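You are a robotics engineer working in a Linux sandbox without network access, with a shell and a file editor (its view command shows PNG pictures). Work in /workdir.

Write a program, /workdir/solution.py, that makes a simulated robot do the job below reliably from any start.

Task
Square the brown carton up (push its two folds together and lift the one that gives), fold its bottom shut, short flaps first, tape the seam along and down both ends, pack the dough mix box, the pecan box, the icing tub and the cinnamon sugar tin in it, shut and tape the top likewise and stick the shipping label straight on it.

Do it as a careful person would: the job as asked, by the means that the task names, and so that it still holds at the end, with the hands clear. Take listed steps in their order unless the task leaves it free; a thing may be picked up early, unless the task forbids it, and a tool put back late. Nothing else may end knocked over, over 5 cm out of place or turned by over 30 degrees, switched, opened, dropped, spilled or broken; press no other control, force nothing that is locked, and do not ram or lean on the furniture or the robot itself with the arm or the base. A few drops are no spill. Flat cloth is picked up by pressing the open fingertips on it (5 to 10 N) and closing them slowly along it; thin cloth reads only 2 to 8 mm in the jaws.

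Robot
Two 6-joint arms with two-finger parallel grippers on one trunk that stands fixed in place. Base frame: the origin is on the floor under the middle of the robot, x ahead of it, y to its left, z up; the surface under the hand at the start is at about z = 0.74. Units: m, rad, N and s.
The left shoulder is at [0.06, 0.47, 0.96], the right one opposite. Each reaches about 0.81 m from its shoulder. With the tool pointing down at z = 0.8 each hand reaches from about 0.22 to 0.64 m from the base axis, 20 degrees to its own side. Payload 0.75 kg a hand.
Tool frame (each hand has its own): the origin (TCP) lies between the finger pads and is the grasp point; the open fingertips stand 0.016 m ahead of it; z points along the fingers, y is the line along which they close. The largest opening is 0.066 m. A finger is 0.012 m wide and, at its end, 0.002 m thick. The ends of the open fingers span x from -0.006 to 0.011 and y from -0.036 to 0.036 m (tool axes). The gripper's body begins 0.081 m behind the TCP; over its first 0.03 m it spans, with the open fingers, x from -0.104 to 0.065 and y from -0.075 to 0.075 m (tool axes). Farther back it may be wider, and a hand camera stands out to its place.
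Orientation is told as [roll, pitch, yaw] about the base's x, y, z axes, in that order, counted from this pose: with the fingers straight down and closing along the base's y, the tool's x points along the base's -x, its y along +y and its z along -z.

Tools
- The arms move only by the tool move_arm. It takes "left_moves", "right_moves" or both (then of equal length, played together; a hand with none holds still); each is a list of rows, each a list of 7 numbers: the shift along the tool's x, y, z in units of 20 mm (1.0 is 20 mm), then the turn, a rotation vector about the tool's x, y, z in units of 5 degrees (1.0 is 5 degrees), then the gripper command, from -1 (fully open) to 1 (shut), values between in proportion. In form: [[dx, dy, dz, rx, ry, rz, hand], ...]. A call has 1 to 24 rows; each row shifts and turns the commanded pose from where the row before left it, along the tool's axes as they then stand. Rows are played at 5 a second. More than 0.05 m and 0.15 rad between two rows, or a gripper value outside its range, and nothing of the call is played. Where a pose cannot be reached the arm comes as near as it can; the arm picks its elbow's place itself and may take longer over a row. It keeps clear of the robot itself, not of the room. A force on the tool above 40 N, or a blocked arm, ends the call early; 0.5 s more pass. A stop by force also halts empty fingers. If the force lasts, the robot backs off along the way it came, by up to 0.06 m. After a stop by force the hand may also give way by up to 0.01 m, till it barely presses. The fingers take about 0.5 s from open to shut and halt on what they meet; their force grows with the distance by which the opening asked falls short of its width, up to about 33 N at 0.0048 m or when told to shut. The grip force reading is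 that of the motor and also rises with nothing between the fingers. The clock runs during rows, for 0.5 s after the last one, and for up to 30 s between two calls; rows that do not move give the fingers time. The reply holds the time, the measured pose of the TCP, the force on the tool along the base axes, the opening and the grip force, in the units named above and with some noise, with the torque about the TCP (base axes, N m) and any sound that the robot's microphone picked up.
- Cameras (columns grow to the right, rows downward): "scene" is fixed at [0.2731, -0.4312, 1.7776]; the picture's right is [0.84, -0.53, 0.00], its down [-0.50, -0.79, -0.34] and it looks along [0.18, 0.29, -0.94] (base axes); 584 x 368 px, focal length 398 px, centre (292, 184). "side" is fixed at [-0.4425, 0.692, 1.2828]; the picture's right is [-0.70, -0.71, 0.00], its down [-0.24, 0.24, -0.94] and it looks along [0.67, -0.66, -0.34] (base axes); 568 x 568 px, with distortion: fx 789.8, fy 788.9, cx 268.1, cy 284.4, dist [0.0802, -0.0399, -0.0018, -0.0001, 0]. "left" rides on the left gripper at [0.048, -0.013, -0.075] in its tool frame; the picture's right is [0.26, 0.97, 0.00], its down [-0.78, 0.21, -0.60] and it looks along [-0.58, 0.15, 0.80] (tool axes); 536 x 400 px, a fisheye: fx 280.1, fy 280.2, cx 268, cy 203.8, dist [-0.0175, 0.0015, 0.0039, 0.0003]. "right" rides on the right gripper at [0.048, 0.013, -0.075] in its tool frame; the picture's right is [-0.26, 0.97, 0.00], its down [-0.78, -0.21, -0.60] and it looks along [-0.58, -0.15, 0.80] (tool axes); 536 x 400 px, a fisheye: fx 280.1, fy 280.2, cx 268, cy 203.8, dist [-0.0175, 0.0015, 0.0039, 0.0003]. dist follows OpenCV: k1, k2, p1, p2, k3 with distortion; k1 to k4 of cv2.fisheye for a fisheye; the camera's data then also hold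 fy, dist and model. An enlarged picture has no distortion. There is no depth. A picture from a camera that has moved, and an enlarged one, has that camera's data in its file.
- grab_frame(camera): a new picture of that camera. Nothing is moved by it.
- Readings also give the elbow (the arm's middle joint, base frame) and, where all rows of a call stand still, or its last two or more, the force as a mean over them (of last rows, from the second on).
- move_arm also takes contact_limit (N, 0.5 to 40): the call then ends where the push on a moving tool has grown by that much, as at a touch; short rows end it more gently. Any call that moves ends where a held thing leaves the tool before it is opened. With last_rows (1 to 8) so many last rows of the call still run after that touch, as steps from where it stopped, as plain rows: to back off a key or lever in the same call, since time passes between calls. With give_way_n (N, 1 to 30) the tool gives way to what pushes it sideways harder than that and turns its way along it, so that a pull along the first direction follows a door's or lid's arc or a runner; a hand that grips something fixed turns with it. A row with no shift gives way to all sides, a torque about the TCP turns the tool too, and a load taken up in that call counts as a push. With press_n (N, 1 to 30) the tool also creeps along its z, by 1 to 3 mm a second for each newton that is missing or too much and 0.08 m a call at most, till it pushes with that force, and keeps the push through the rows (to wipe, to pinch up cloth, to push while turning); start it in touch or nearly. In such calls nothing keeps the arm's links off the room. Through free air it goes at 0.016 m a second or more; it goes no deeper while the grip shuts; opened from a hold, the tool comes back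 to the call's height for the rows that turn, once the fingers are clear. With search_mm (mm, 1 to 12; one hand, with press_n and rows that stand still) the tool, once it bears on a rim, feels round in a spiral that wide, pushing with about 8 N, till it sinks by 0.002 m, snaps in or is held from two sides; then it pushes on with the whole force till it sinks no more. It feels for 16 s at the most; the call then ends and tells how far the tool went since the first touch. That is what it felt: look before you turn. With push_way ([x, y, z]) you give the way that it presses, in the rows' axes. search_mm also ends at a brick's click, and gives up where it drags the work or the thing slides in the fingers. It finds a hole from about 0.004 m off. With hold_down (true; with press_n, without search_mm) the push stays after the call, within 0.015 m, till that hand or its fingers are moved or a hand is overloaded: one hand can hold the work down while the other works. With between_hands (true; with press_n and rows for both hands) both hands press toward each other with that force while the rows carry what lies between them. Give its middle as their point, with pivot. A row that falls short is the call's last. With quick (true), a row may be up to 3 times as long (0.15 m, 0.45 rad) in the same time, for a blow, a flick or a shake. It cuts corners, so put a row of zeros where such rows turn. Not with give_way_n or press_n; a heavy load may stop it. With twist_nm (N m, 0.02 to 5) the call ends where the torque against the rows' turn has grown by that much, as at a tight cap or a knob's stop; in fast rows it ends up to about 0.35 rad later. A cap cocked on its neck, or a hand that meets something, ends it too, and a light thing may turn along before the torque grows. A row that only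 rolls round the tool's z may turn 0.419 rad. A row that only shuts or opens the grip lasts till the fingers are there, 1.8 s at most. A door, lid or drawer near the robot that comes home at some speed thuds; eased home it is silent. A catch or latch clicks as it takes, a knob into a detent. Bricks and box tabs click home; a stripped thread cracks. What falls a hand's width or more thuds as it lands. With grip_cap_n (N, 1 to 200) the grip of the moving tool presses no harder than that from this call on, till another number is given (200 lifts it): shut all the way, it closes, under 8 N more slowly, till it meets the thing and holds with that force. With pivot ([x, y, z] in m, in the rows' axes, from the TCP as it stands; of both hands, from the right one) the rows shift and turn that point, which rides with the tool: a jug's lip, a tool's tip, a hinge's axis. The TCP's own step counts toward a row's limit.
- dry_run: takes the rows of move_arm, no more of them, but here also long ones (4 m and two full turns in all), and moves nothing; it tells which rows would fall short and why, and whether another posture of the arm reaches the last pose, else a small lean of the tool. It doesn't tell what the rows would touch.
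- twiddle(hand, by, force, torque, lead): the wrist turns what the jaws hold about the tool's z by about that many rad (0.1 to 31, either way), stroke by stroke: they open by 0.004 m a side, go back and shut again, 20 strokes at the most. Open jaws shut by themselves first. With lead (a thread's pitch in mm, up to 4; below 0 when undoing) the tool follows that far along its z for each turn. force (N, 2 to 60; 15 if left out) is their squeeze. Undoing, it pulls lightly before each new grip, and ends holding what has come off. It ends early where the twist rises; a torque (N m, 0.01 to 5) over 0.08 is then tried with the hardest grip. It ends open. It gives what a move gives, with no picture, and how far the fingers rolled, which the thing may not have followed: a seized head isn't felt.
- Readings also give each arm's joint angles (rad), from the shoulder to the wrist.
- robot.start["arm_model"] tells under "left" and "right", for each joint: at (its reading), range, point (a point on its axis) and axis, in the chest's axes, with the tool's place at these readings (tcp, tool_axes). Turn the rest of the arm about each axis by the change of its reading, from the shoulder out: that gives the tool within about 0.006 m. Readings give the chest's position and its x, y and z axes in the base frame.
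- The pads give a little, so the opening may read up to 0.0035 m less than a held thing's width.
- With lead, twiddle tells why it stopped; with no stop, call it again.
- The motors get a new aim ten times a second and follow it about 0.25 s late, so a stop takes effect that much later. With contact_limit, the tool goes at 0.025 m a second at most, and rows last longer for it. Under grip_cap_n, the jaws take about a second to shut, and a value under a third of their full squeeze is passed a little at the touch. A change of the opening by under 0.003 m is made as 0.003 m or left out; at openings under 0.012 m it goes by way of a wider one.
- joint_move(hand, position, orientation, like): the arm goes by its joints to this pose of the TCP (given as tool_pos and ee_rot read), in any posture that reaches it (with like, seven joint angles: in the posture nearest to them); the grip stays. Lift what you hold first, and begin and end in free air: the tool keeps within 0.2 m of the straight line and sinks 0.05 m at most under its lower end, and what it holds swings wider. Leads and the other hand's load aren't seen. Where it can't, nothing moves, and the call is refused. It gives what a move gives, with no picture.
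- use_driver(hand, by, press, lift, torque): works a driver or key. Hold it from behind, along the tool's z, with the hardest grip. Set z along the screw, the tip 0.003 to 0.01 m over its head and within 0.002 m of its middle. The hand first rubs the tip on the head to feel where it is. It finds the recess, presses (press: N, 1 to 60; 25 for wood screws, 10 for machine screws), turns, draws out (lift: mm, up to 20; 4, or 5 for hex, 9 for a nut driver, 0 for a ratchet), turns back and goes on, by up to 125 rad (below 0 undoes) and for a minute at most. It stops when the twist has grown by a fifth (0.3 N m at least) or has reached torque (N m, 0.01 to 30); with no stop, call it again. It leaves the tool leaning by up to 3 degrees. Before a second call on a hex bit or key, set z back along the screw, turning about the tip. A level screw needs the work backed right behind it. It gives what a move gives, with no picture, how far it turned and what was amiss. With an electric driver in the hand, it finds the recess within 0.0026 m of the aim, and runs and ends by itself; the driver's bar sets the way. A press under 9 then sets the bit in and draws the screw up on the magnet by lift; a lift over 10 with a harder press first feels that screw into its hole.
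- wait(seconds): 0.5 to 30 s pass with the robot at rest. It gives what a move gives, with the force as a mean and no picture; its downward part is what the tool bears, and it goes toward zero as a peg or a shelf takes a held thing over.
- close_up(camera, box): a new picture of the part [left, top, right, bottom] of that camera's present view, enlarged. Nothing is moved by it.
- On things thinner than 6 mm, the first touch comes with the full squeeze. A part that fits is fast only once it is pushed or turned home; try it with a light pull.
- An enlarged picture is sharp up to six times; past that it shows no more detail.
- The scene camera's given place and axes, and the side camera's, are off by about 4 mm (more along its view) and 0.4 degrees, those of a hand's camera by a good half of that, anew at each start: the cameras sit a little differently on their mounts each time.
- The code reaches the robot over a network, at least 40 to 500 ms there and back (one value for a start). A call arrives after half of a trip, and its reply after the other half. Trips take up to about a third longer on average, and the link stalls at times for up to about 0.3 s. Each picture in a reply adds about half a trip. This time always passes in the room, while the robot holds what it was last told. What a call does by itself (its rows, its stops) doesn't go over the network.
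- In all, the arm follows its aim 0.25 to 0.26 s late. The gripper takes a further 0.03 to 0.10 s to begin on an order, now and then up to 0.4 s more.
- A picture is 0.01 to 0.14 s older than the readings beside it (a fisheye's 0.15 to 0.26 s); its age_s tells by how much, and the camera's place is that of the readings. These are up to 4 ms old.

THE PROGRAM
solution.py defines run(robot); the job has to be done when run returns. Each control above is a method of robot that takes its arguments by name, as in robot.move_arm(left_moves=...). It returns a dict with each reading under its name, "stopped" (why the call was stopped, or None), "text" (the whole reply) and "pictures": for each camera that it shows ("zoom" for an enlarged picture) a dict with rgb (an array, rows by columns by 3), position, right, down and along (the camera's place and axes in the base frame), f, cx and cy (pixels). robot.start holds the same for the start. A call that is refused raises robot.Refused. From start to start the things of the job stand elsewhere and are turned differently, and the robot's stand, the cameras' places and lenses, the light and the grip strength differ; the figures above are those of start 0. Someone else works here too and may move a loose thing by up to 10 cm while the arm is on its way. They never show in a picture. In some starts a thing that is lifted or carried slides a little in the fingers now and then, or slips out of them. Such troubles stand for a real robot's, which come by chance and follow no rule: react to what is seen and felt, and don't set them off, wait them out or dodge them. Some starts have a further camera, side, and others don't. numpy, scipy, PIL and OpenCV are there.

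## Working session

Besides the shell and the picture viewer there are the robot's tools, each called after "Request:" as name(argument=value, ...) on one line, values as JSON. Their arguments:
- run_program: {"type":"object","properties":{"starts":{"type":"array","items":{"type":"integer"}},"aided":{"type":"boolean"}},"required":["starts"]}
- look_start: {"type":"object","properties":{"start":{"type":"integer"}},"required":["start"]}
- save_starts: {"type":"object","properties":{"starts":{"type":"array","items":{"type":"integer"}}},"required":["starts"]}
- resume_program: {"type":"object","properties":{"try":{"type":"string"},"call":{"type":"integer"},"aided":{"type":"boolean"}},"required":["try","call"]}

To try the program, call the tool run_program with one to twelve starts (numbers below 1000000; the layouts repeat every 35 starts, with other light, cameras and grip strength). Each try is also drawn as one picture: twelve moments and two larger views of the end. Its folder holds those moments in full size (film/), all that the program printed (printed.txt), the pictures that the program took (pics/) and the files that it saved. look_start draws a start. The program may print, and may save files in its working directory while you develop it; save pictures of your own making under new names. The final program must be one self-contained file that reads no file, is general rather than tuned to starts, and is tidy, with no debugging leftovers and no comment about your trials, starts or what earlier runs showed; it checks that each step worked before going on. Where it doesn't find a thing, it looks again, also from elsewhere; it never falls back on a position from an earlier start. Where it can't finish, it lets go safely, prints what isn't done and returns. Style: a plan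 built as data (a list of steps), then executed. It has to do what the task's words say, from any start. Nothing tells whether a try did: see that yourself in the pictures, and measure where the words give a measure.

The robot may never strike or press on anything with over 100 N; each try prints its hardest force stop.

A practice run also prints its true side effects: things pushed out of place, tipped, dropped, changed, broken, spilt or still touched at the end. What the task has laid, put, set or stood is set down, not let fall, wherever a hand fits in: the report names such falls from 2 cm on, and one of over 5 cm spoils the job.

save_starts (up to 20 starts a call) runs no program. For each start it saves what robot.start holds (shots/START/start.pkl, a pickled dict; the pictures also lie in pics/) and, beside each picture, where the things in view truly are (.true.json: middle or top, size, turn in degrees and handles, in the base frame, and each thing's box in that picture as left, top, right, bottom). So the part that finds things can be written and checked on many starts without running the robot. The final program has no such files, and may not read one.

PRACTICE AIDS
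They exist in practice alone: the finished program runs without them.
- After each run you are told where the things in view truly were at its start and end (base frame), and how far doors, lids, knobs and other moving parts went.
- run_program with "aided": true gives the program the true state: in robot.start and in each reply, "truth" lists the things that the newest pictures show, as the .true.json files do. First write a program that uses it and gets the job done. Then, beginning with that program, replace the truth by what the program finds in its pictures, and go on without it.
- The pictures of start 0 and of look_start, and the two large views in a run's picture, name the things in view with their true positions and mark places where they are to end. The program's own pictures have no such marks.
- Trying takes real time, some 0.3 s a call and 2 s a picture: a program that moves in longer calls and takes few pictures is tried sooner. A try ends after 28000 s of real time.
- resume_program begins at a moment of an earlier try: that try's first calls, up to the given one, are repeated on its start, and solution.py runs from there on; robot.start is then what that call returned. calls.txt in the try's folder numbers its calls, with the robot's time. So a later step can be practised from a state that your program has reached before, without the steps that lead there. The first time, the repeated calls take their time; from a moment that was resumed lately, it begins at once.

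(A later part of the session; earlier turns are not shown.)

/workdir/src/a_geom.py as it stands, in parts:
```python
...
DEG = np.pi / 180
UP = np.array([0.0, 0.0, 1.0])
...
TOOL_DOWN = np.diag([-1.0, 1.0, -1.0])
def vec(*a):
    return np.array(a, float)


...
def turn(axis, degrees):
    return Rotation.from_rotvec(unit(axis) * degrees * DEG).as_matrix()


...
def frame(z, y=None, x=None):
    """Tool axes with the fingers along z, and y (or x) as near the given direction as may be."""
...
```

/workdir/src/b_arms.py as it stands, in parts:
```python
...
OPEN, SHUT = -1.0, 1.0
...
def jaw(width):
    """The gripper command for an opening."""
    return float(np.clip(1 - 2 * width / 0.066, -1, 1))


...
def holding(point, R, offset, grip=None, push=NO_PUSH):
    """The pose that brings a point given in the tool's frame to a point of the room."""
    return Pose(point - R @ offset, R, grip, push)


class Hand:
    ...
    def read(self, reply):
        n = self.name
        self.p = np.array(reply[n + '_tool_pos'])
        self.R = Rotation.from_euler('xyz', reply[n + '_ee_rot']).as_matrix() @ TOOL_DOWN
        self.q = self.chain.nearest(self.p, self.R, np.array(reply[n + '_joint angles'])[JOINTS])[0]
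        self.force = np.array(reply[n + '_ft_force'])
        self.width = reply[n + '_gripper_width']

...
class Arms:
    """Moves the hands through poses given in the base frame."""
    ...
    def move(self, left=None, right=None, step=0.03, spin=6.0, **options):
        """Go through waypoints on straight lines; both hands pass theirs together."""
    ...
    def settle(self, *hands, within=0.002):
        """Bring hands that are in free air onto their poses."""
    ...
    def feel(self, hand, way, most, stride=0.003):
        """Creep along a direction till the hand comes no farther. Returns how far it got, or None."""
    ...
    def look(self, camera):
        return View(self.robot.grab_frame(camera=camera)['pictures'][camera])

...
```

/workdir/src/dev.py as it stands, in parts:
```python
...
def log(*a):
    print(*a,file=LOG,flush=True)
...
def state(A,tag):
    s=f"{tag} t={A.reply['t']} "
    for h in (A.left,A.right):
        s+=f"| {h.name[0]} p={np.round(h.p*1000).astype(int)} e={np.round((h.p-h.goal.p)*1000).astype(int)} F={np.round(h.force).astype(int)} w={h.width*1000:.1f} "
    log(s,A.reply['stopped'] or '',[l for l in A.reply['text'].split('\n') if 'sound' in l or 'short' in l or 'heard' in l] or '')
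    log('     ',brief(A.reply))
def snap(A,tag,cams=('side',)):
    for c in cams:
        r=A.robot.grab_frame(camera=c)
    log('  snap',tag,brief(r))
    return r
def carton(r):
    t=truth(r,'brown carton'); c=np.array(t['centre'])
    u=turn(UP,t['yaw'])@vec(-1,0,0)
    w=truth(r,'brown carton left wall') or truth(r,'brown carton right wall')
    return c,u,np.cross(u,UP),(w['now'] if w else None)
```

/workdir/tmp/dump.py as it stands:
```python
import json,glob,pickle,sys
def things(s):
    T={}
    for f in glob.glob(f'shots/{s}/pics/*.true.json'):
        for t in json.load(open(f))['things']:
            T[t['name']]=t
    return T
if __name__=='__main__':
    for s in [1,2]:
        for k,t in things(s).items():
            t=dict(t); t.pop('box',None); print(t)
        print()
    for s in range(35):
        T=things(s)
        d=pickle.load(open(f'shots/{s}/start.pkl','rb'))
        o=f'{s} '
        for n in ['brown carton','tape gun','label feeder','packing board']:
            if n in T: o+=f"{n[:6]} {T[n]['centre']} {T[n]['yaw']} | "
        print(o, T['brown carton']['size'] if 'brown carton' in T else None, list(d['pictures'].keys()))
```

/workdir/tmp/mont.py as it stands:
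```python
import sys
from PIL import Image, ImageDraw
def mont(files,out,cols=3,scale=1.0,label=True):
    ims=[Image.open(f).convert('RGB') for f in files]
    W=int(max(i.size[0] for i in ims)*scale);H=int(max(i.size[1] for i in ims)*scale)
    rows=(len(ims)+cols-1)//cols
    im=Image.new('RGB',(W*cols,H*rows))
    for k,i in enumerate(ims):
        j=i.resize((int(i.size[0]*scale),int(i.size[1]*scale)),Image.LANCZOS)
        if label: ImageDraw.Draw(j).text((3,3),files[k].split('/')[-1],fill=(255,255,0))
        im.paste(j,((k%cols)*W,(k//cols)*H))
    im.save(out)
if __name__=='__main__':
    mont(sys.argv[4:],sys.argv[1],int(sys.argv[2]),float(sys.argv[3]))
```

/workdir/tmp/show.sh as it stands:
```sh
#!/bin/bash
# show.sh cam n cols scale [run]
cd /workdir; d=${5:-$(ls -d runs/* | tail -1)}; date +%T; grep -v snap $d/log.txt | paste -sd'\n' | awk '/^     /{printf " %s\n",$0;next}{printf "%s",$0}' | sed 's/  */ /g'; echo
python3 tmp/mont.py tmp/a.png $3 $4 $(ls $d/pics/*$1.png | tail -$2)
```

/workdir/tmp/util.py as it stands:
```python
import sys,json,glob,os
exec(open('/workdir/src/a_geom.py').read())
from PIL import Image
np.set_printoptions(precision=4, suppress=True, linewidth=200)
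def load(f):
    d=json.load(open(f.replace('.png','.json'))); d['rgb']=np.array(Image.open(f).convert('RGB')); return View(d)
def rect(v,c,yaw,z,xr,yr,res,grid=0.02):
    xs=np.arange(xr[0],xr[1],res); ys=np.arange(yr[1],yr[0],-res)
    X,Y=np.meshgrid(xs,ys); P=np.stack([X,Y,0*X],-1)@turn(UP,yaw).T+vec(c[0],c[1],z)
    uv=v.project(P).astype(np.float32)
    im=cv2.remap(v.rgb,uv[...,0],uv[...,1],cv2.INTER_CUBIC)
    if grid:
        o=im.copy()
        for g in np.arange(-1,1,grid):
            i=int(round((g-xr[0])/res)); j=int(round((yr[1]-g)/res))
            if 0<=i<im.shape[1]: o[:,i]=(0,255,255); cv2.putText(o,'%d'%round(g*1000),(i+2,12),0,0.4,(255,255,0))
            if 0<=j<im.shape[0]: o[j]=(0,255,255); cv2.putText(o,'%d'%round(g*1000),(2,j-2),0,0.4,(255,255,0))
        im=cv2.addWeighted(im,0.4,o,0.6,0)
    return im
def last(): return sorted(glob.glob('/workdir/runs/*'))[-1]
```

Request:
run_program(starts=[24], aided=true)

```text
start 24: the program ran to its end; ended at 68 s after 73 calls; force stops 3, the hardest at 47 N; side effects: kit carton left is still touched; picture: runs/019_start24/film.png
truly, at the start (base frame, m): brown carton middle [0.382, -0.01, 0.742], turned -92.0 degrees; dough mix box middle [0.395, 0.377, 0.779], turned -72.0 degrees; brown carton inside top [0.332, -0.008, 0.828], turned -92.0 degrees; pecan box middle [0.33, 0.262, 0.771], turned -72.0 degrees; icing tub middle [0.302, 0.378, 0.774], turned -75.0 degrees; cinnamon sugar tin middle [0.424, 0.265, 0.78], turned -75.0 degrees; shipping label middle [0.524, 0.175, 0.815], turned -99.0 degrees; brown carton left wall middle [0.383, 0.026, 0.749], turned to 2.0 degrees (shut 90.0, open 0.0); brown carton left bottom flap middle [0.288, 0.029, 0.749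], turned to 0.0 degrees (shut 90.0, open 0.0); brown carton front bottom flap middle [0.283, -0.006, 0.742], turned to 0.0 degrees (shut 90.0, open 0.0); packing board middle [0.361, 0.323, 0.742], turned -75.0 degrees; brown carton back wall middle [0.375, -0.179, 0.752], turned to 178.0 degrees (shut 90.0, open 0.0); brown carton back bottom flap middle [0.277, -0.176, 0.752], turned to 0.0 degrees (shut 90.0, open 0.0); brown carton left top flap middle [0.478, 0.022, 0.749], turned to 0.0 degrees (shut 90.0, open 0.0); brown carton front top flap middle [0.481, -0.013, 0.742], turned to 0.0 degrees (shut 90.0, open 0.0); brown carton back top flap middle [0.474, -0.183, 0.752], turned to 0.0 degrees (shut 90.0, open 0.0)
truly, at the end (base frame, m): brown carton middle [0.374, 0.013, 0.742], turned -97.0 degrees; dough mix box middle [0.395, 0.377, 0.779], turned -72.0 degrees; brown carton inside top [0.325, 0.019, 0.828], turned -97.0 degrees; pecan box middle [0.33, 0.262, 0.771], turned -72.0 degrees; icing tub middle [0.302, 0.378, 0.774], turned -75.0 degrees; cinnamon sugar tin middle [0.424, 0.265, 0.78], turned -75.0 degrees; shipping label middle [0.524, 0.175, 0.815], turned -99.0 degrees; brown carton left wall middle [0.379, 0.048, 0.748], turned to 2.1 degrees (shut 90.0, open 0.0); brown carton right wall middle [0.348, -0.191, 0.745], turned to 2.0 degrees (shut 90.0, open 0.0); brown carton left bottom flap middle [0.284, 0.06, 0.748], turned to -0.0 degrees (shut 90.0, open 0.0); brown carton left top flap middle [0.473, 0.036, 0.748], turned to 0.0 degrees (shut 90.0, open 0.0); brown carton back wall middle [0.353, -0.156, 0.752], turned to 178.0 degrees (shut 90.0, open 0.0); brown carton front bottom flap middle [0.276, 0.025, 0.742], turned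 to 0.1 degrees (shut 90.0, open 0.0); brown carton right top flap middle [0.443, -0.203, 0.745], turned to -0.0 degrees (shut 90.0, open 0.0); brown carton right bottom flap middle [0.254, -0.179, 0.745], turned to -0.0 degrees (shut 90.0, open 0.0); brown carton front top flap middle [0.472, 0.0, 0.742], turned to 0.1 degrees (shut 90.0, open 0.0)
truly, parts that move: brown carton left wall turns from 90 (shut) to 0 (open) degrees: 2 at the start, 2 to 2.1 on the way, 2.1 at the end; brown carton left bottom flap turns from 90 (shut) to 0 (open) degrees: 0 at the start, 0 to 0 on the way, -0 at the end; brown carton front bottom flap turns from 90 (shut) to 0 (open) degrees: 0 at the start, 0 to 0.1 on the way, 0.1 at the end; brown carton back wall turns from 90 (shut) to 0 (open) degrees: 178 at the start, 178 to 178 on the way, 178 at the end; brown carton back bottom flap turns from 90 (shut) to 0 (open) degrees: 0 at the start, 0 to 0 on the way, 0 at the end; brown carton left top flap turns from 90 (shut) to 0 (open) degrees: 0 at the start, 0 to 0 on the way, 0 at the end; brown carton front top flap turns from 90 (shut) to 0 (open) degrees: 0 at the start, 0 to 0.1 on the way, 0.1 at the end; brown carton back top flap turns from 90 (shut) to 0 (open) degrees: 0 at the start, 0 to 0 on the way, 0 at the end
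```

```bash
cd /workdir && tmp/show.sh "" 5 3 0.8
```

```text
13:31:24
near t=6.3 | l p=[367 108 780] e=[2 0 0] F=[ 6 -6 -5] w=65.9 | r p=[ 351 -295 780] e=[0 1 0] F=[-2 0 -8] w=65.9 BOX[0.382, -0.01, 0.742] yaw-92.0 tilt0 lw=2
down t=15.5 | l p=[365 109 767] e=[ 0 1 -1] F=[ 4 -4 -5] w=65.9 | r p=[ 353 -293 772] e=[2 3 1] F=[ 0 1 -7] w=65.9 BOX[0.382, -0.01, 0.742] yaw-92.0 tilt0 lw=2
table -0.00168776795003156 0.003668423019147493in t=17.3 | l p=[367 88 767] e=[ 3 5 -1] F=[-7 10 4] w=65.9 | r p=[ 353 -273 772] e=[ 1 -5 -1] F=[-8 -7 4] w=65.9 BOX[0.382, -0.01, 0.742] yaw-92.0 tilt0 lw=2
[ 0.1209 -0.0228 -0.0016] [-0.2869 -0.0245 0.0041]H 0.0 0.0 [ 0.1222 -0.0233 -0.0005] [-0.2895 -0.0247 -0.0002] 7N t=23.2 | l p=[365 87 766] e=[ 0 -1 -1] F=[-7 14 5] w=65.9 | r p=[ 352 -274 772] e=[0 0 0] F=[ -7 -10 4] w=65.9 BOX[0.381, -0.011, 0.742] yaw-92.0 tilt0 lw=2
H 0.0 0.0 [ 0.1196 -0.0245 -0.0005] [-0.2878 -0.0254 -0. ] lift t=24.4 | l p=[365 87 766] e=[ 0 -1 -1] F=[-7 14 6] w=65.9 | r p=[ 350 -273 782] e=[-2 1 -2] F=[-2 -7 -9] w=65.9 BOX[0.381, -0.011, 0.745] yaw-92.0 tilt1 lw=2
 18N t=25.6 | l p=[365 87 766] e=[ 0 -1 -1] F=[ 7 13 8] w=65.9 | r p=[ 350 -273 783] e=[-1 1 -1] F=[ 4 -17 -8] w=66.2 BOX[0.381, -0.011, 0.745] yaw-92.0 tilt2 lw=2
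H 0.003 0.0 [ 0.1195 -0.0229 0.0063] [-0.2956 -0.0239 -0.0002] 7N t=33.1 | l p=[354 74 774] e=[-10 -14 5] F=[-6 7 3] w=65.9 | r p=[ 354 -280 772] e=[ 2 -6 0] F=[-10 -16 17] w=65.9 BOX[0.381, -0.012, 0.742] yaw-91.0 tilt0 lw=2
H 0.003 0.0 [ 0.1055 -0.0337 0.0072] [-0.2939 -0.0235 0. ] lift t=34.3 | l p=[355 73 775] e=[-10 -14 5] F=[-7 8 6] w=65.9 | r p=[ 347 -267 784] e=[-5 7 0] F=[ 0 -1 -9] w=65.9 BOX[0.381, -0.004, 0.745] yaw-93.0 tilt2 lw=2
 18N t=35.5 | l p=[347 66 776] e=[-17 -22 6] F=[-2 8 5] w=65.9 | r p=[ 342 -260 785] e=[-10 14 1] F=[ 4 -6 -8] w=65.9 BOX[0.378, 0.003, 0.745] yaw-93.0 tilt2 lw=2
H 0.0 0.009 [ 0.1197 -0.0256 0.0065] [-0.288 -0.0241 0.0088] 7N t=43.4 | l p=[365 87 773] e=[0 0 7] F=[-12 14 30] w=64.8 | r p=[ 349 -264 782] e=[-3 10 0] F=[-7 -3 3] w=65.9 BOX[0.375, 0.009, 0.742] yaw-95.0 tilt0 lw=2.1
H 0.0 0.009 [ 0.1194 -0.0253 0.0065] [-0.2779 -0.0275 0.0094] lift t=44.5 | l p=[365 87 773] e=[0 0 7] F=[-12 12 29] w=64.8 | r p=[ 348 -262 794] e=[-4 12 1] F=[ 0 0 -8] w=65.9 BOX[0.375, 0.009, 0.742] yaw-95.0 tilt0 lw=2
 18N t=45.7 | l p=[365 84 774] e=[ 0 -3 7] F=[-4 13 25] w=65.6 | r p=[ 340 -249 796] e=[-12 25 3] F=[ 4 1 -6] w=65.9 BOX[0.375, 0.007, 0.742] yaw-95.0 tilt0 lw=2
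H 0.003 0.009 [ 0.1239 -0.0228 0.0064] [-0.288 -0.0262 0.0087] 7N t=53.3 | l p=[367 90 774] e=[0 0 0] F=[-2 1 2] w=65.6 | r p=[ 351 -270 782] e=[0 0 0] F=[1 0 2] w=65.9 stopped in row 2 (left hand): the force on the tool passed its limit at 40 N (the readings are from after the stop); the commanded pose is now the measured one BOX[0.375, 0.013, 0.742] yaw-96.0 tilt0 lw=2
H 0.003 0.009 [ 0.1232 -0.0228 0.007 ] [-0.2845 -0.0261 0.0094] lift t=54.5 | l p=[368 90 774] e=[0 0 0] F=[-3 2 3] w=65.6 | r p=[ 350 -267 785] e=[0 0 0] F=[0 0 4] w=65.9 stopped in row 3 (left hand): the force on the tool passed its limit at 47 N (the readings are from after the stop); the commanded pose is now the measured one BOX[0.375, 0.013, 0.742] yaw-97.0 tilt0 lw=2
 18N t=56.1 | l p=[367 88 773] e=[3 1 4] F=[ 5 10 35] w=65.3 | r p=[ 340 -254 788] e=[-12 20 -6] F=[-1 1 -7] w=65.9 BOX[0.375, 0.01, 0.742] yaw-97.0 tilt0 lw=2.1
H 0.005 0.007 [ 0.1256 -0.0222 0.0065] [-0.2902 -0.0234 0.0074] 7N t=63.6 | l p=[368 93 773] e=[4 5 1] F=[-6 12 33] w=65.1 | r p=[ 349 -266 779] e=[-3 8 0] F=[-7 -4 5] w=65.9 BOX[0.374, 0.015, 0.742] yaw-97.0 tilt0 lw=2.1 rw=2
H 0.005 0.007 [ 0.1253 -0.022 0.0066] [-0.2805 -0.0282 0.0067] lift t=64.8 | l p=[368 93 773] e=[4 5 1] F=[-5 12 33] w=65.1 | r p=[ 350 -266 792] e=[-2 8 0] F=[ 4 2 -8] w=65.9 BOX[0.374, 0.015, 0.742] yaw-97.0 tilt0 lw=2.1 rw=2
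 18N t=65.9 | l p=[368 90 774] e=[0 0 0] F=[-1 -1 1] w=65.3 | r p=[ 346 -260 792] e=[0 0 0] F=[2 1 3] w=65.9 stopped in row 3 (left hand): the force on the tool passed its limit at 40 N (the readings are from after the stop); the commanded pose is now the measured one BOX[0.374, 0.013, 0.742] yaw-97.0 tilt0 lw=2 rw=2
```

View /workdir/tmp/a.png

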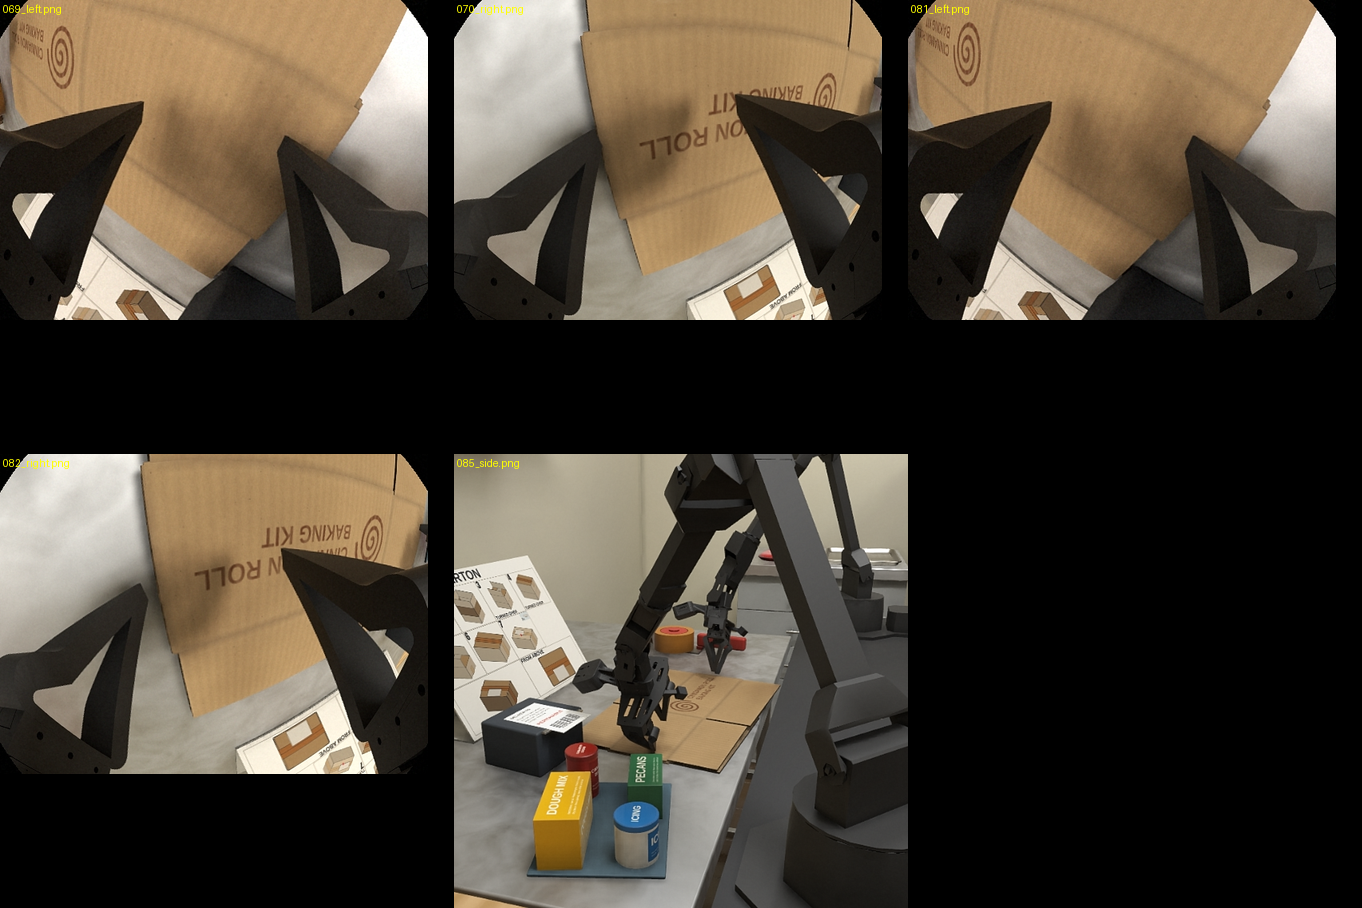

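```bash
cd /workdir && cat > src/exp9.py <<'E'
def run(robot):
    A=Arms(robot); L,R=A.left,A.right
    c,u,v,_=carton(robot.start); c[2]=0.74
    def P(a,b,w): return c+a*u+b*v+w*UP
    W={'l':0,'r':0}
    def lt(p,T,F=0,Fz=0):
        Rt=frame(-UP*np.cos(T*DEG)-u*np.sin(T*DEG),y=u); w=W['l']
        return holding(p+u*(w+0.004)*np.cos(T*DEG),Rt,vec(0.004,w/2+0.002,0.016),jaw(w) if w else SHUT,-F*u+Fz*UP)
    def rt(p,T,F=0,Fz=0):
        Rt=frame(-UP*np.cos(T*DEG)+u*np.sin(T*DEG),y=u); w=W['r']
        return holding(p-u*(w+0.004)*np.cos(T*DEG),Rt,vec(0.004,-w/2-0.002,0.016),jaw(w) if w else SHUT,F*u+Fz*UP)
    def tip(h): return ((h.p+h.R@vec(0.004,(h.width/2+0.002)*(1 if h is L else -1),0.016))-c)@np.column_stack([u,v,UP])
    T=36; b=-0.0
    A.move(left=lt(P(0.135,b,0.2),10),right=rt(P(-0.37,b,0.2),T))
    A.move(left=[lt(P(0.135,b,0.012),10),lt(P(0.135,b,0.004),10),lt(P(0.07,b,0.004),10),lt(P(0.085,b,0.012),T)],right=rt(P(-0.37,b,0.012),T),step=0.01); A.settle(L,R); state(A,'near')
    c,u,v,_=carton(A.reply); c[2]=0.74
    A.move(left=lt(P(0.135,b,0.01),T),right=rt(P(-0.31,b,0.01),T))
    A.feel(L,-UP,0.03); A.feel(R,-UP,0.03); state(A,'down')
    zl,zr=tip(L)[2],tip(R)[2]; log('table',zl,zr)
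    for wl,wr in ((0.003,0.013),(0.003,0.0),(0.0,0.013),(0.006,0.010),(0.0,0.0)):
        A.move(left=lt(P(0.135,b,zl+0.004),T),right=rt(P(-0.305,b,zr+0.004),T),step=0.005)
        W['l'],W['r']=wl,wr
        A.move(left=[lt(P(0.135,b,zl+0.004),T)]*4,right=rt(P(-0.305,b,zr+0.004),T),step=0.005)
        A.move(left=lt(P(0.13,b,zl-0.003),T),right=rt(P(-0.30,b,zr-0.005),T),step=0.003)
        A.move(left=lt(P(0.12,b,zl-0.003),T,7),right=rt(P(-0.29,b,zr-0.005),T,7),step=0.003); state(A,'W %g %g'%(wl,wr))
        log('  H',tip(L)-vec(0,0,zl),tip(R)-vec(0,0,zr))
        A.move(left=lt(P(0.12,b,zl-0.002),T,7),right=rt(P(-0.29,b,zr+0.008),T,7),step=0.003); state(A,' lift')
        A.move(left=lt(P(0.12,b,zl-0.002),T,18),right=rt(P(-0.29,b,zr+0.010),T,18),step=0.005); state(A,' 18N')
        A.look('left'); A.look('right')
        g=carton(A.reply)[3]
        A.move(left=lt(P(0.122,b,zl),T,0),right=rt(P(-0.292,b,zr+0.002),T,0),step=0.005); state(A,' rel')
        c,u,v,_=carton(A.reply); c[2]=0.74
    snap(A,'',('side',))
E
cat src/a_geom.py src/b_arms.py src/dev.py src/exp9.py > solution.py
```

```text
(no output)
```

Request:
run_program(starts=[24], aided=true)

```text
start 24: the program ran to its end; ended at 82 s after 71 calls; force stops 8, the hardest at 61 N; side effects: kit carton left is still touched; tape gun is still touched; picture: runs/020_start24/film.png
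truly, at the start (base frame, m): brown carton middle [0.382, -0.01, 0.742], turned -92.0 degrees; dough mix box middle [0.395, 0.377, 0.779], turned -72.0 degrees; brown carton inside top [0.332, -0.008, 0.828], turned -92.0 degrees; pecan box middle [0.33, 0.262, 0.771], turned -72.0 degrees; icing tub middle [0.302, 0.378, 0.774], turned -75.0 degrees; cinnamon sugar tin middle [0.424, 0.265, 0.78], turned -75.0 degrees; shipping label middle [0.524, 0.175, 0.815], turned -99.0 degrees; brown carton left wall middle [0.383, 0.026, 0.749], turned to 2.0 degrees (shut 90.0, open 0.0); brown carton left bottom flap middle [0.288, 0.029, 0.749], turned to 0.0 degrees (shut 90.0, open 0.0); brown carton front bottom flap middle [0.283, -0.006, 0.742], turned to 0.0 degrees (shut 90.0, open 0.0); packing board middle [0.361, 0.323, 0.742], turned -75.0 degrees; brown carton back wall middle [0.375, -0.179, 0.752], turned to 178.0 degrees (shut 90.0, open 0.0); brown carton back bottom flap middle [0.277, -0.176, 0.752], turned to 0.0 degrees (shut 90.0, open 0.0); brown carton left top flap middle [0.478, 0.022, 0.749], turned to 0.0 degrees (shut 90.0, open 0.0); brown carton front top flap middle [0.481, -0.013, 0.742], turned to 0.0 degrees (shut 90.0, open 0.0); brown carton back top flap middle [0.474, -0.183, 0.752], turned to 0.0 degrees (shut 90.0, open 0.0)
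truly, at the end (base frame, m): brown carton middle [0.351, -0.054, 0.742], turned -98.0 degrees; dough mix box middle [0.395, 0.377, 0.779], turned -72.0 degrees; brown carton inside top [0.302, -0.046, 0.828], turned -98.0 degrees; pecan box middle [0.33, 0.262, 0.771], turned -72.0 degrees; icing tub middle [0.302, 0.378, 0.774], turned -75.0 degrees; cinnamon sugar tin middle [0.424, 0.265, 0.78], turned -75.0 degrees; shipping label middle [0.524, 0.175, 0.815], turned -99.0 degrees; brown carton left wall middle [0.356, -0.019, 0.749], turned to 2.0 degrees (shut 90.0, open 0.0); brown carton right wall middle [0.322, -0.257, 0.745], turned to 2.0 degrees (shut 90.0, open 0.0); brown carton left top flap middle [0.45, -0.032, 0.749], turned to -0.1 degrees (shut 90.0, open 0.0); brown carton back wall middle [0.327, -0.222, 0.752], turned to 178.0 degrees (shut 90.0, open 0.0); brown carton left bottom flap middle [0.262, -0.005, 0.749], turned to 0.0 degrees (shut 90.0, open 0.0); brown carton back top flap middle [0.425, -0.236, 0.752], turned to 0.0 degrees (shut 90.0, open 0.0); brown carton front top flap middle [0.449, -0.067, 0.742], turned to 0.3 degrees (shut 90.0, open 0.0); brown carton right bottom flap middle [0.228, -0.243, 0.745], turned to 0.0 degrees (shut 90.0, open 0.0); brown carton front bottom flap middle [0.253, -0.04, 0.742], turned to 0.1 degrees (shut 90.0, open 0.0)
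truly, parts that move: brown carton left wall turns from 90 (shut) to 0 (open) degrees: 2 at the start, 2 to 5.7 on the way, 2 at the end; brown carton left bottom flap turns from 90 (shut) to 0 (open) degrees: 0 at the start, 0 to 0 on the way, 0 at the end; brown carton front bottom flap turns from 90 (shut) to 0 (open) degrees: 0 at the start, 0 to 0.1 on the way, 0.1 at the end; brown carton back wall turns from 90 (shut) to 0 (open) degrees: 178 at the start, 174.3 to 178 on the way, 178 at the end; brown carton back bottom flap turns from 90 (shut) to 0 (open) degrees: 0 at the start, 0 to 0 on the way, 0 at the end; brown carton left top flap turns from 90 (shut) to 0 (open) degrees: 0 at the start, -0.1 to 0 on the way, -0.1 at the end; brown carton front top flap turns from 90 (shut) to 0 (open) degrees: 0 at the start, 0 to 0.4 on the way, 0.3 at the end; brown carton back top flap turns from 90 (shut) to 0 (open) degrees: 0 at the start, 0 to 0 on the way, 0 at the end
```

```bash
cd /workdir && tmp/show.sh "" 11 4 0.65
```

```text
13:35:16
near t=13.0 | l p=[391 86 767] e=[2 0 1] F=[ 8 -5 -6] w=0.0 | r p=[ 371 -390 766] e=[-1 1 -1] F=[ 1 -1 6] w=0.0 BOX[0.38, -0.054, 0.742] yaw-92.0 tilt0 GUN[0.465, -0.492, 0.773] yaw-6.0 tilt6 lw=2
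down t=29.5 | l p=[390 92 750] e=[1 0 3] F=[-1 1 0] w=0.0 | r p=[ 390 -380 763] e=[0 0 0] F=[-1 2 5] w=0.0 stopped in row 2 (right hand): the force on the tool passed its limit at 60 N (the readings are from after the stop); the commanded pose is now the measured one BOX[0.38, -0.054, 0.742] yaw-92.0 tilt0 GUN[0.476, -0.49, 0.773] yaw-11.0 tilt6 lw=2
table -0.004610258414835089 0.008692571947130134W 0.003 0.013 t=36.2 | l p=[392 79 750] e=[3 1 3] F=[-5 13 12] w=2.2 | r p=[ 378 -359 766] e=[5 1 4] F=[-8 -6 18] w=13.0 BOX[0.38, -0.054, 0.742] yaw-92.0 tilt0 lw=2
 H [0.126 0.0035 0.0002] [-0.3022 0.0051 -0.0008] lift t=37.9 | l p=[383 70 750] e=[-6 -8 2] F=[-3 5 3] w=1.6 | r p=[ 371 -352 774] e=[-2 8 -1] F=[ 8 -3 -10] w=13.5 BOX[0.375, -0.06, 0.742] yaw-91.0 tilt0 lw=2
 18N t=39.1 | l p=[382 68 750] e=[ -7 -10 2] F=[ 2 13 4] w=0.8 | r p=[ 369 -353 775] e=[-4 7 -2] F=[ 9 -15 -8] w=14.6 BOX[0.374, -0.062, 0.742] yaw-91.0 tilt0 lw=2.1
 rel t=40.9 | l p=[379 73 750] e=[-10 -7 0] F=[ 4 -8 -2] w=1.1 | r p=[ 372 -358 769] e=[-1 5 0] F=[-8 3 10] w=13.0 BOX[0.373, -0.061, 0.742] yaw-90.0 tilt0 lw=2 rw=2
W 0.003 0 t=46.8 | l p=[381 73 750] e=[4 1 3] F=[-6 13 13] w=2.2 | r p=[ 384 -360 765] e=[7 2 7] F=[-2 -6 19] w=0.0 BOX[0.373, -0.061, 0.742] yaw-90.0 tilt0 lw=2 rw=2
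 H [0.1267 0.0037 0.0002] [-0.2915 0.007 0.002 ] lift t=48.3 | l p=[380 71 750] e=[3 0 2] F=[-1 8 4] w=1.6 | r p=[ 378 -358 772] e=[1 4 1] F=[ 8 -3 -2] w=0.0 BOX[0.372, -0.059, 0.743] yaw-91.0 tilt1 lw=2 rw=2
 18N t=49.6 | l p=[380 70 750] e=[ 3 -1 2] F=[ 5 15 6] w=0.8 | r p=[ 375 -358 772] e=[-2 4 -1] F=[ 8 -15 -1] w=0.0 BOX[0.371, -0.06, 0.742] yaw-91.0 tilt0 lw=3.5 rw=3.5
 rel t=51.3 | l p=[379 72 750] e=[ 2 -1 0] F=[ 8 -9 -2] w=1.4 | r p=[ 377 -364 766] e=[0 0 1] F=[-10 4 8] w=0.0 BOX[0.371, -0.059, 0.742] yaw-91.0 tilt0 lw=2 rw=2
W 0 0.013 t=57.0 | l p=[382 76 749] e=[4 4 2] F=[-6 22 22] w=0.0 | r p=[ 372 -361 764] e=[3 4 3] F=[-2 -3 13] w=13.0 BOX[0.371, -0.055, 0.742] yaw-91.0 tilt0 lw=2 rw=2
 H [ 0.1272 0.0044 -0.0007] [-0.2991 0.0028 -0.0021] lift t=58.6 | l p=[380 72 749] e=[2 1 2] F=[-3 11 6] w=0.0 | r p=[ 368 -361 774] e=[-2 4 -1] F=[ 6 -4 -9] w=12.4 BOX[0.369, -0.057, 0.744] yaw-91.0 tilt1 lw=2 rw=2
 18N t=59.8 | l p=[380 71 749] e=[ 2 -1 1] F=[ 8 12 4] w=0.0 | r p=[ 366 -362 776] e=[-4 4 0] F=[ 4 -15 -8] w=11.1 BOX[0.369, -0.058, 0.742] yaw-92.0 tilt0 lw=5.7 rw=5.7
 rel t=61.5 | l p=[376 72 749] e=[-1 -2 0] F=[ 7 -8 -4] w=0.0 | r p=[ 369 -366 769] e=[-1 2 1] F=[-8 1 9] w=13.0 BOX[0.366, -0.058, 0.742] yaw-91.0 tilt0 lw=2 rw=2
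W 0.006 0.01 t=67.0 | l p=[375 77 751] e=[3 2 3] F=[-8 18 17] w=5.7 | r p=[ 365 -360 764] e=[1 3 3] F=[-5 -5 11] w=9.7 BOX[0.366, -0.055, 0.742] yaw-91.0 tilt0 lw=2 rw=2
 H [0.1297 0.0025 0.0003] [-0.2975 0.0004 -0.0018] lift t=68.7 | l p=[375 76 751] e=[3 1 2] F=[-1 12 10] w=5.7 | r p=[ 365 -359 773] e=[ 1 4 -1] F=[ 6 -4 -9] w=9.5 BOX[0.366, -0.056, 0.744] yaw-91.0 tilt1 lw=2 rw=2
 18N t=69.9 | l p=[374 74 751] e=[ 1 -1 2] F=[ 7 13 6] w=4.6 | r p=[ 363 -359 775] e=[-2 4 -1] F=[ 8 -16 -7] w=8.4 BOX[0.366, -0.057, 0.742] yaw-92.0 tilt0 lw=5.4 rw=5.4
 rel t=71.6 | l p=[372 76 752] e=[ 0 -1 1] F=[ 4 -6 -2] w=5.7 | r p=[ 365 -363 769] e=[1 2 1] F=[-8 0 8] w=10.0 BOX[0.363, -0.055, 0.743] yaw-92.0 tilt0 lw=2 rw=2
W 0 0 t=77.3 | l p=[375 73 752] e=[ 3 -3 5] F=[-3 12 16] w=0.0 | r p=[ 362 -355 762] e=[6 1 5] F=[-8 -6 12] w=0.0 BOX[0.355, -0.055, 0.742] yaw-97.0 tilt0 lw=2 rw=2
 H [0.1202 0.0032 0.0025] [-0.292 0.006 -0.0002] lift t=78.9 | l p=[374 72 752] e=[ 3 -4 5] F=[1 8 7] w=0.0 | r p=[ 356 -354 772] e=[0 1 1] F=[ 4 -4 -10] w=0.0 BOX[0.353, -0.055, 0.745] yaw-98.0 tilt1 lw=2 rw=2
 18N t=80.1 | l p=[374 72 752] e=[ 3 -4 4] F=[ 0 18 11] w=0.0 | r p=[ 355 -355 771] e=[-2 1 -2] F=[ 6 -18 -8] w=0.0 BOX[0.353, -0.055, 0.744] yaw-98.0 tilt1 lw=2 rw=2
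 rel t=81.8 | l p=[372 74 752] e=[ 1 -4 3] F=[ 6 -7 3] w=0.0 | r p=[ 356 -357 765] e=[-1 1 0] F=[-8 0 6] w=0.0 BOX[0.351, -0.054, 0.742] yaw-98.0 tilt0 lw=2 rw=2
```

View /workdir/tmp/a.png

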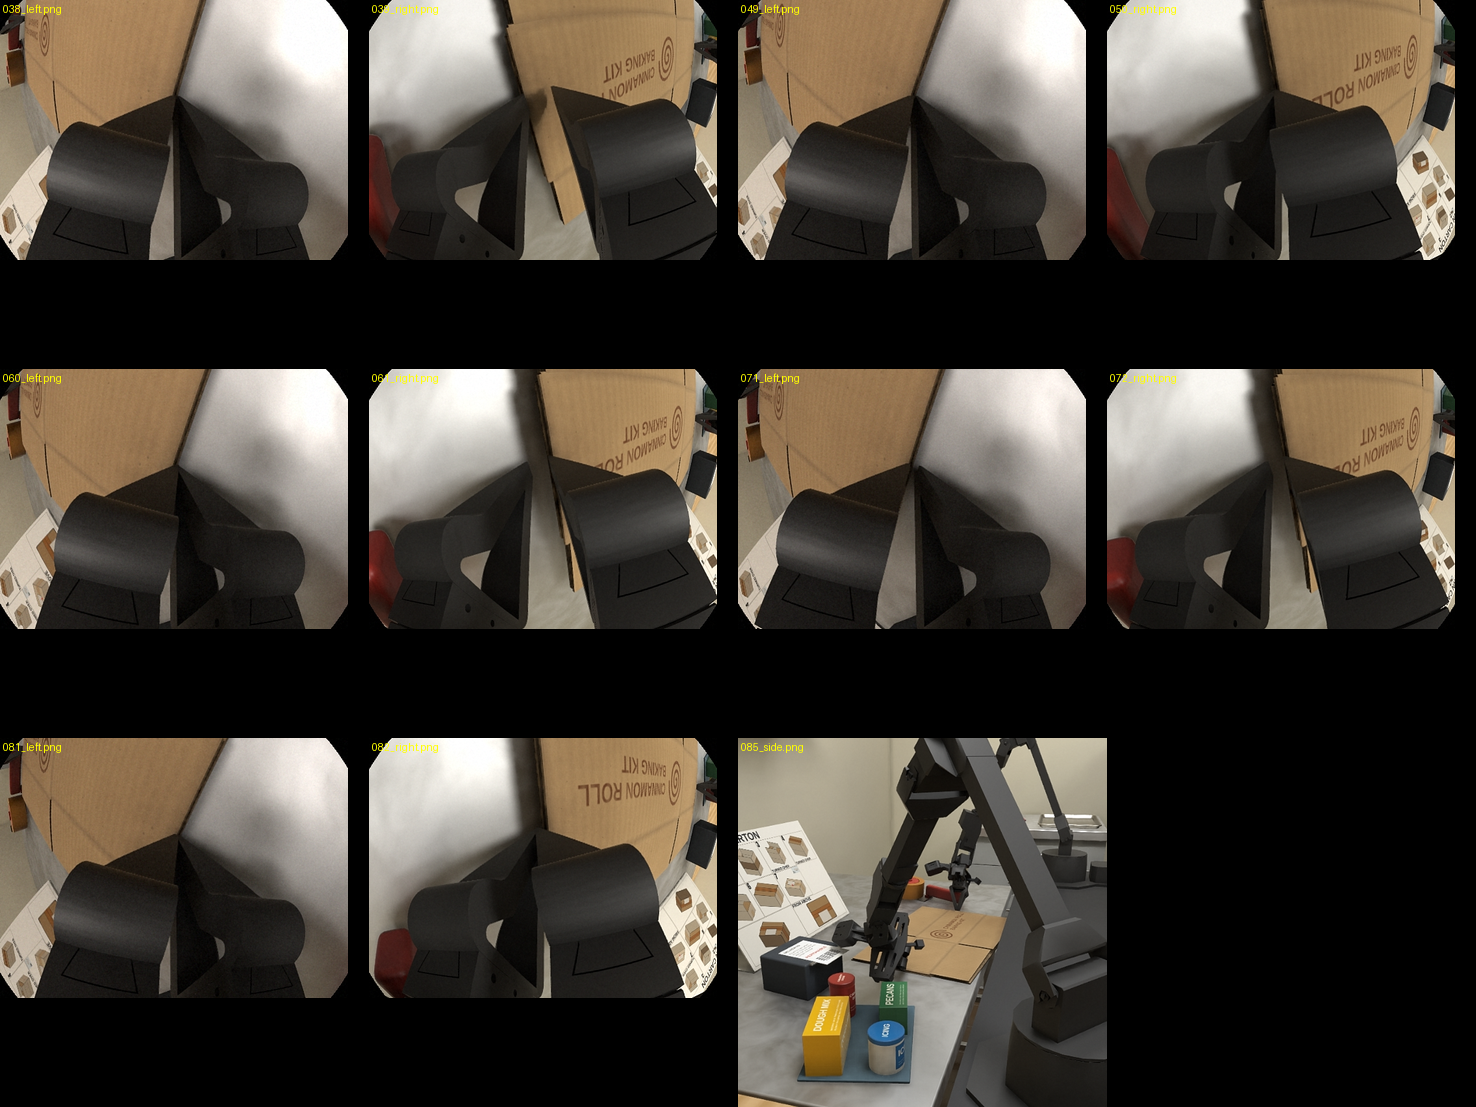

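```bash
cd /workdir
cat > tmp/gunpos.py <<'E'
exec(open('tmp/util.py').read()); exec(open('tmp/dump.py').read().split('if __name__')[0])
ims=[]
for s in range(35):
    fs={c:glob.glob(f'shots/{s}/pics/*{c}.png')[0] for c in ('scene','side','right')}
    best=None
    for cam in ('scene','side','right'):
        v=load(fs[cam]); im=rect(v,(0,0),0,0.78,(0.2,0.75),(-0.9,-0.3),0.002,0)
        hsv=cv2.cvtColor(im,cv2.COLOR_RGB2HSV).astype(int)
        m=((hsv[...,0]>=7)&(hsv[...,0]<=17)&(hsv[...,1]>165)&(hsv[...,2]>70)).astype(np.uint8)
        n,lab,st,ce=cv2.connectedComponentsWithStats(m)
        if n>1:
            k=1+st[1:,4].argmax()
            if st[k,4]>400 and best is None: best=(cam,round(0.2+ce[k][0]*0.002,2),round(-0.3-ce[k][1]*0.002,2),st[k,4])
    T=things(s); t=T.get('brown carton'); o=''
    if t and best:
        c=np.array(t['centre']); u=turn(UP,t['yaw'])@vec(-1,0,0); vv=np.cross(u,UP)
        d=vec(best[1],best[2],0)-c; o='roll gap %.2f v %.2f'%(-d@u-0.29-0.055,d@vv)
    if t:
        c=np.array(t['centre']); u=turn(UP,t['yaw'])@vec(-1,0,0); vv=np.cross(u,UP)
        for n in ('dough mix box','pecan box','icing tub','cinnamon sugar tin','label feeder','packing board'):
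            if n in T:
                q=T[n]; R=turn(UP,q['yaw']); pts=np.array([np.array(q['centre'])+R@vec(a*q['size'][0]/2,b*q['size'][1]/2,0)-c for a in(1,-1) for b in (1,-1)])
                if 'tub' in n or 'tin' in n: g=(np.array(q['centre'])-c)@u-q['size'][0]/2
                else: g=(pts@u).min()
                if g-0.12<0.16: o+=' | %s %.2f v%.2f'%(n[:5],g-0.12,(np.array(q['centre'])-c)@vv)
    print(s,best,o)
E
python3 tmp/gunpos.py
```

```text
0 ('scene', np.float64(0.52), np.float64(-0.64), np.int32(868)) roll gap 0.06 v 0.06 | dough 0.15 v-0.13 | icing 0.12 v-0.06 | label 0.06 v0.13 | packi 0.10 v-0.07
1 ('scene', np.float64(0.46), np.float64(-0.53), np.int32(1503)) roll gap 0.04 v 0.10 | dough 0.11 v0.02 | pecan 0.03 v-0.08 | cinna 0.03 v0.01
2 ('scene', np.float64(0.51), np.float64(-0.59), np.int32(1211)) roll gap 0.06 v 0.05 | dough 0.05 v-0.13 | icing 0.08 v-0.03 | label 0.06 v0.13 | packi 0.04 v-0.09
3 ('scene', np.float64(0.51), np.float64(-0.44), np.int32(1281)) roll gap 0.01 v 0.05 | dough 0.14 v-0.01 | pecan 0.05 v-0.11 | cinna 0.05 v-0.01 | label 0.08 v0.13 | packi 0.04 v-0.06
4 ('scene', np.float64(0.52), np.float64(-0.43), np.int32(1167)) roll gap 0.07 v 0.09 | dough 0.11 v0.02 | pecan 0.04 v-0.08 | cinna 0.03 v0.01
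5 ('scene', np.float64(0.56), np.float64(-0.53), np.int32(517)) roll gap 0.04 v 0.14 | dough 0.15 v-0.14 | pecan 0.05 v-0.22 | cinna 0.07 v-0.12 | label 0.11 v0.03 | packi 0.04 v-0.18
6 ('scene', np.float64(0.47), np.float64(-0.45), np.int32(1119)) roll gap 0.07 v 0.06 | dough 0.13 v-0.01 | pecan 0.04 v-0.11 | cinna 0.05 v-0.01 | label 0.06 v0.13 | packi 0.04 v-0.06
7 ('side', np.float64(0.5), np.float64(-0.52), np.int32(3688)) roll gap 0.02 v 0.05 | dough 0.05 v-0.25 | pecan 0.15 v-0.15 | icing 0.05 v-0.16 | label 0.16 v-0.00 | packi 0.04 v-0.20
8 ('scene', np.float64(0.5), np.float64(-0.54), np.int32(629)) roll gap -0.02 v 0.12 | pecan 0.09 v-0.21 | cinna 0.14 v-0.12 | label 0.11 v0.08 | packi 0.08 v-0.19
9 ('scene', np.float64(0.58), np.float64(-0.49), np.int32(1090)) roll gap 0.01 v 0.08 | pecan 0.14 v-0.03 | cinna 0.15 v0.06 | packi 0.13 v0.01
10 ('side', np.float64(0.46), np.float64(-0.64), np.int32(2300)) 
11 ('scene', np.float64(0.46), np.float64(-0.54), np.int32(1413)) roll gap 0.06 v 0.05 | dough 0.11 v0.01 | pecan 0.01 v-0.08 | icing 0.15 v-0.08 | cinna 0.03 v0.02 | label 0.06 v0.13 | packi 0.01 v-0.03
12 ('scene', np.float64(0.49), np.float64(-0.59), np.int32(1530)) roll gap 0.05 v 0.14 | dough 0.11 v-0.14 | pecan 0.01 v-0.21 | icing 0.15 v-0.23 | cinna 0.03 v-0.12 | label 0.09 v0.01 | packi -0.00 v-0.17
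13 ('scene', np.float64(0.54), np.float64(-0.49), np.int32(1149)) roll gap 0.01 v 0.02 | pecan 0.16 v0.12 | label 0.03 v0.24 | packi 0.14 v0.08
14 ('side', np.float64(0.51), np.float64(-0.58), np.int32(2114)) roll gap 0.03 v 0.03 | pecan 0.12 v0.05 | cinna 0.11 v0.14 | label 0.03 v0.25 | packi 0.09 v0.11
15 ('scene', np.float64(0.47), np.float64(-0.58), np.int32(1278)) roll gap 0.05 v 0.06 | dough 0.13 v-0.01 | pecan 0.04 v-0.11 | cinna 0.05 v-0.01 | packi 0.04 v-0.06
16 ('scene', np.float64(0.49), np.float64(-0.53), np.int32(1105)) roll gap 0.11 v -0.01 | dough 0.16 v-0.03 | icing 0.14 v0.05 | label 0.03 v0.23 | packi 0.12 v0.03
17 ('scene', np.float64(0.51), np.float64(-0.48), np.int32(1703)) roll gap 0.05 v 0.05 | dough 0.08 v-0.12 | icing 0.10 v-0.03 | label 0.06 v0.13 | packi 0.07 v-0.08
18 ('scene', np.float64(0.54), np.float64(-0.65), np.int32(1646)) roll gap 0.03 v 0.12 | dough 0.15 v-0.04 | cinna 0.15 v-0.16 | packi 0.13 v-0.09
19 ('scene', np.float64(0.57), np.float64(-0.52), np.int32(491)) 
20 ('scene', np.float64(0.46), np.float64(-0.56), np.int32(709)) roll gap 0.03 v -0.00 | dough 0.10 v-0.09 | icing 0.08 v-0.01 | label 0.02 v0.17 | packi 0.06 v-0.03
21 ('scene', np.float64(0.47), np.float64(-0.47), np.int32(541)) roll gap 0.08 v 0.02 | dough 0.08 v0.00 | icing 0.11 v0.10 | packi 0.07 v0.04
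22 ('scene', np.float64(0.53), np.float64(-0.6), np.int32(1537)) roll gap 0.06 v -0.04 | icing 0.15 v0.10 | packi 0.12 v0.11
23 ('side', np.float64(0.45), np.float64(-0.57), np.int32(2335)) 
24 ('scene', np.float64(0.5), np.float64(-0.47), np.int32(1481)) roll gap 0.11 v 0.13 | pecan 0.10 v-0.06 | cinna 0.13 v0.03 | packi 0.09 v-0.03
25 ('side', np.float64(0.48), np.float64(-0.54), np.int32(2324)) roll gap 0.01 v 0.16 | dough 0.15 v-0.08 | pecan 0.04 v-0.13 | cinna 0.08 v-0.04 | label 0.08 v0.08 | packi 0.03 v-0.11
26 ('side', np.float64(0.44), np.float64(-0.51), np.int32(1958)) roll gap 0.06 v 0.03 | dough 0.15 v-0.12 | pecan 0.04 v-0.18 | cinna 0.08 v-0.09 | packi 0.03 v-0.15
27 ('scene', np.float64(0.58), np.float64(-0.43), np.int32(918)) roll gap 0.05 v 0.07 | dough 0.16 v-0.01 | pecan 0.08 v-0.10 | cinna 0.08 v-0.01 | label 0.06 v0.13 | packi 0.06 v-0.05
28 ('side', np.float64(0.5), np.float64(-0.5), np.int32(6240)) roll gap -0.03 v 0.13 | pecan 0.10 v-0.15 | cinna 0.10 v-0.06 | label 0.11 v0.08 | packi 0.08 v-0.11
29 ('scene', np.float64(0.56), np.float64(-0.56), np.int32(1208)) roll gap 0.02 v 0.13 | dough 0.11 v-0.16 | icing 0.12 v-0.07 | label 0.11 v0.06 | packi 0.10 v-0.12
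30 ('scene', np.float64(0.61), np.float64(-0.63), np.int32(1430)) 
31 ('scene', np.float64(0.55), np.float64(-0.6), np.int32(828)) roll gap 0.03 v -0.09 | dough 0.16 v0.00 | icing 0.15 v0.09 | label -0.01 v0.19 | packi 0.14 v0.05
32 ('scene', np.float64(0.44), np.float64(-0.58), np.int32(1371)) roll gap 0.04 v 0.05 | dough 0.15 v-0.04 | icing 0.14 v0.05 | packi 0.12 v0.02
33 ('scene', np.float64(0.5), np.float64(-0.53), np.int32(1348)) 
34 ('scene', np.float64(0.58), np.float64(-0.65), np.int32(1204)) roll gap 0.09 v 0.08 | pecan 0.13 v0.01 | icing 0.13 v-0.11 | label 0.11 v0.17 | packi 0.12 v-0.04
```

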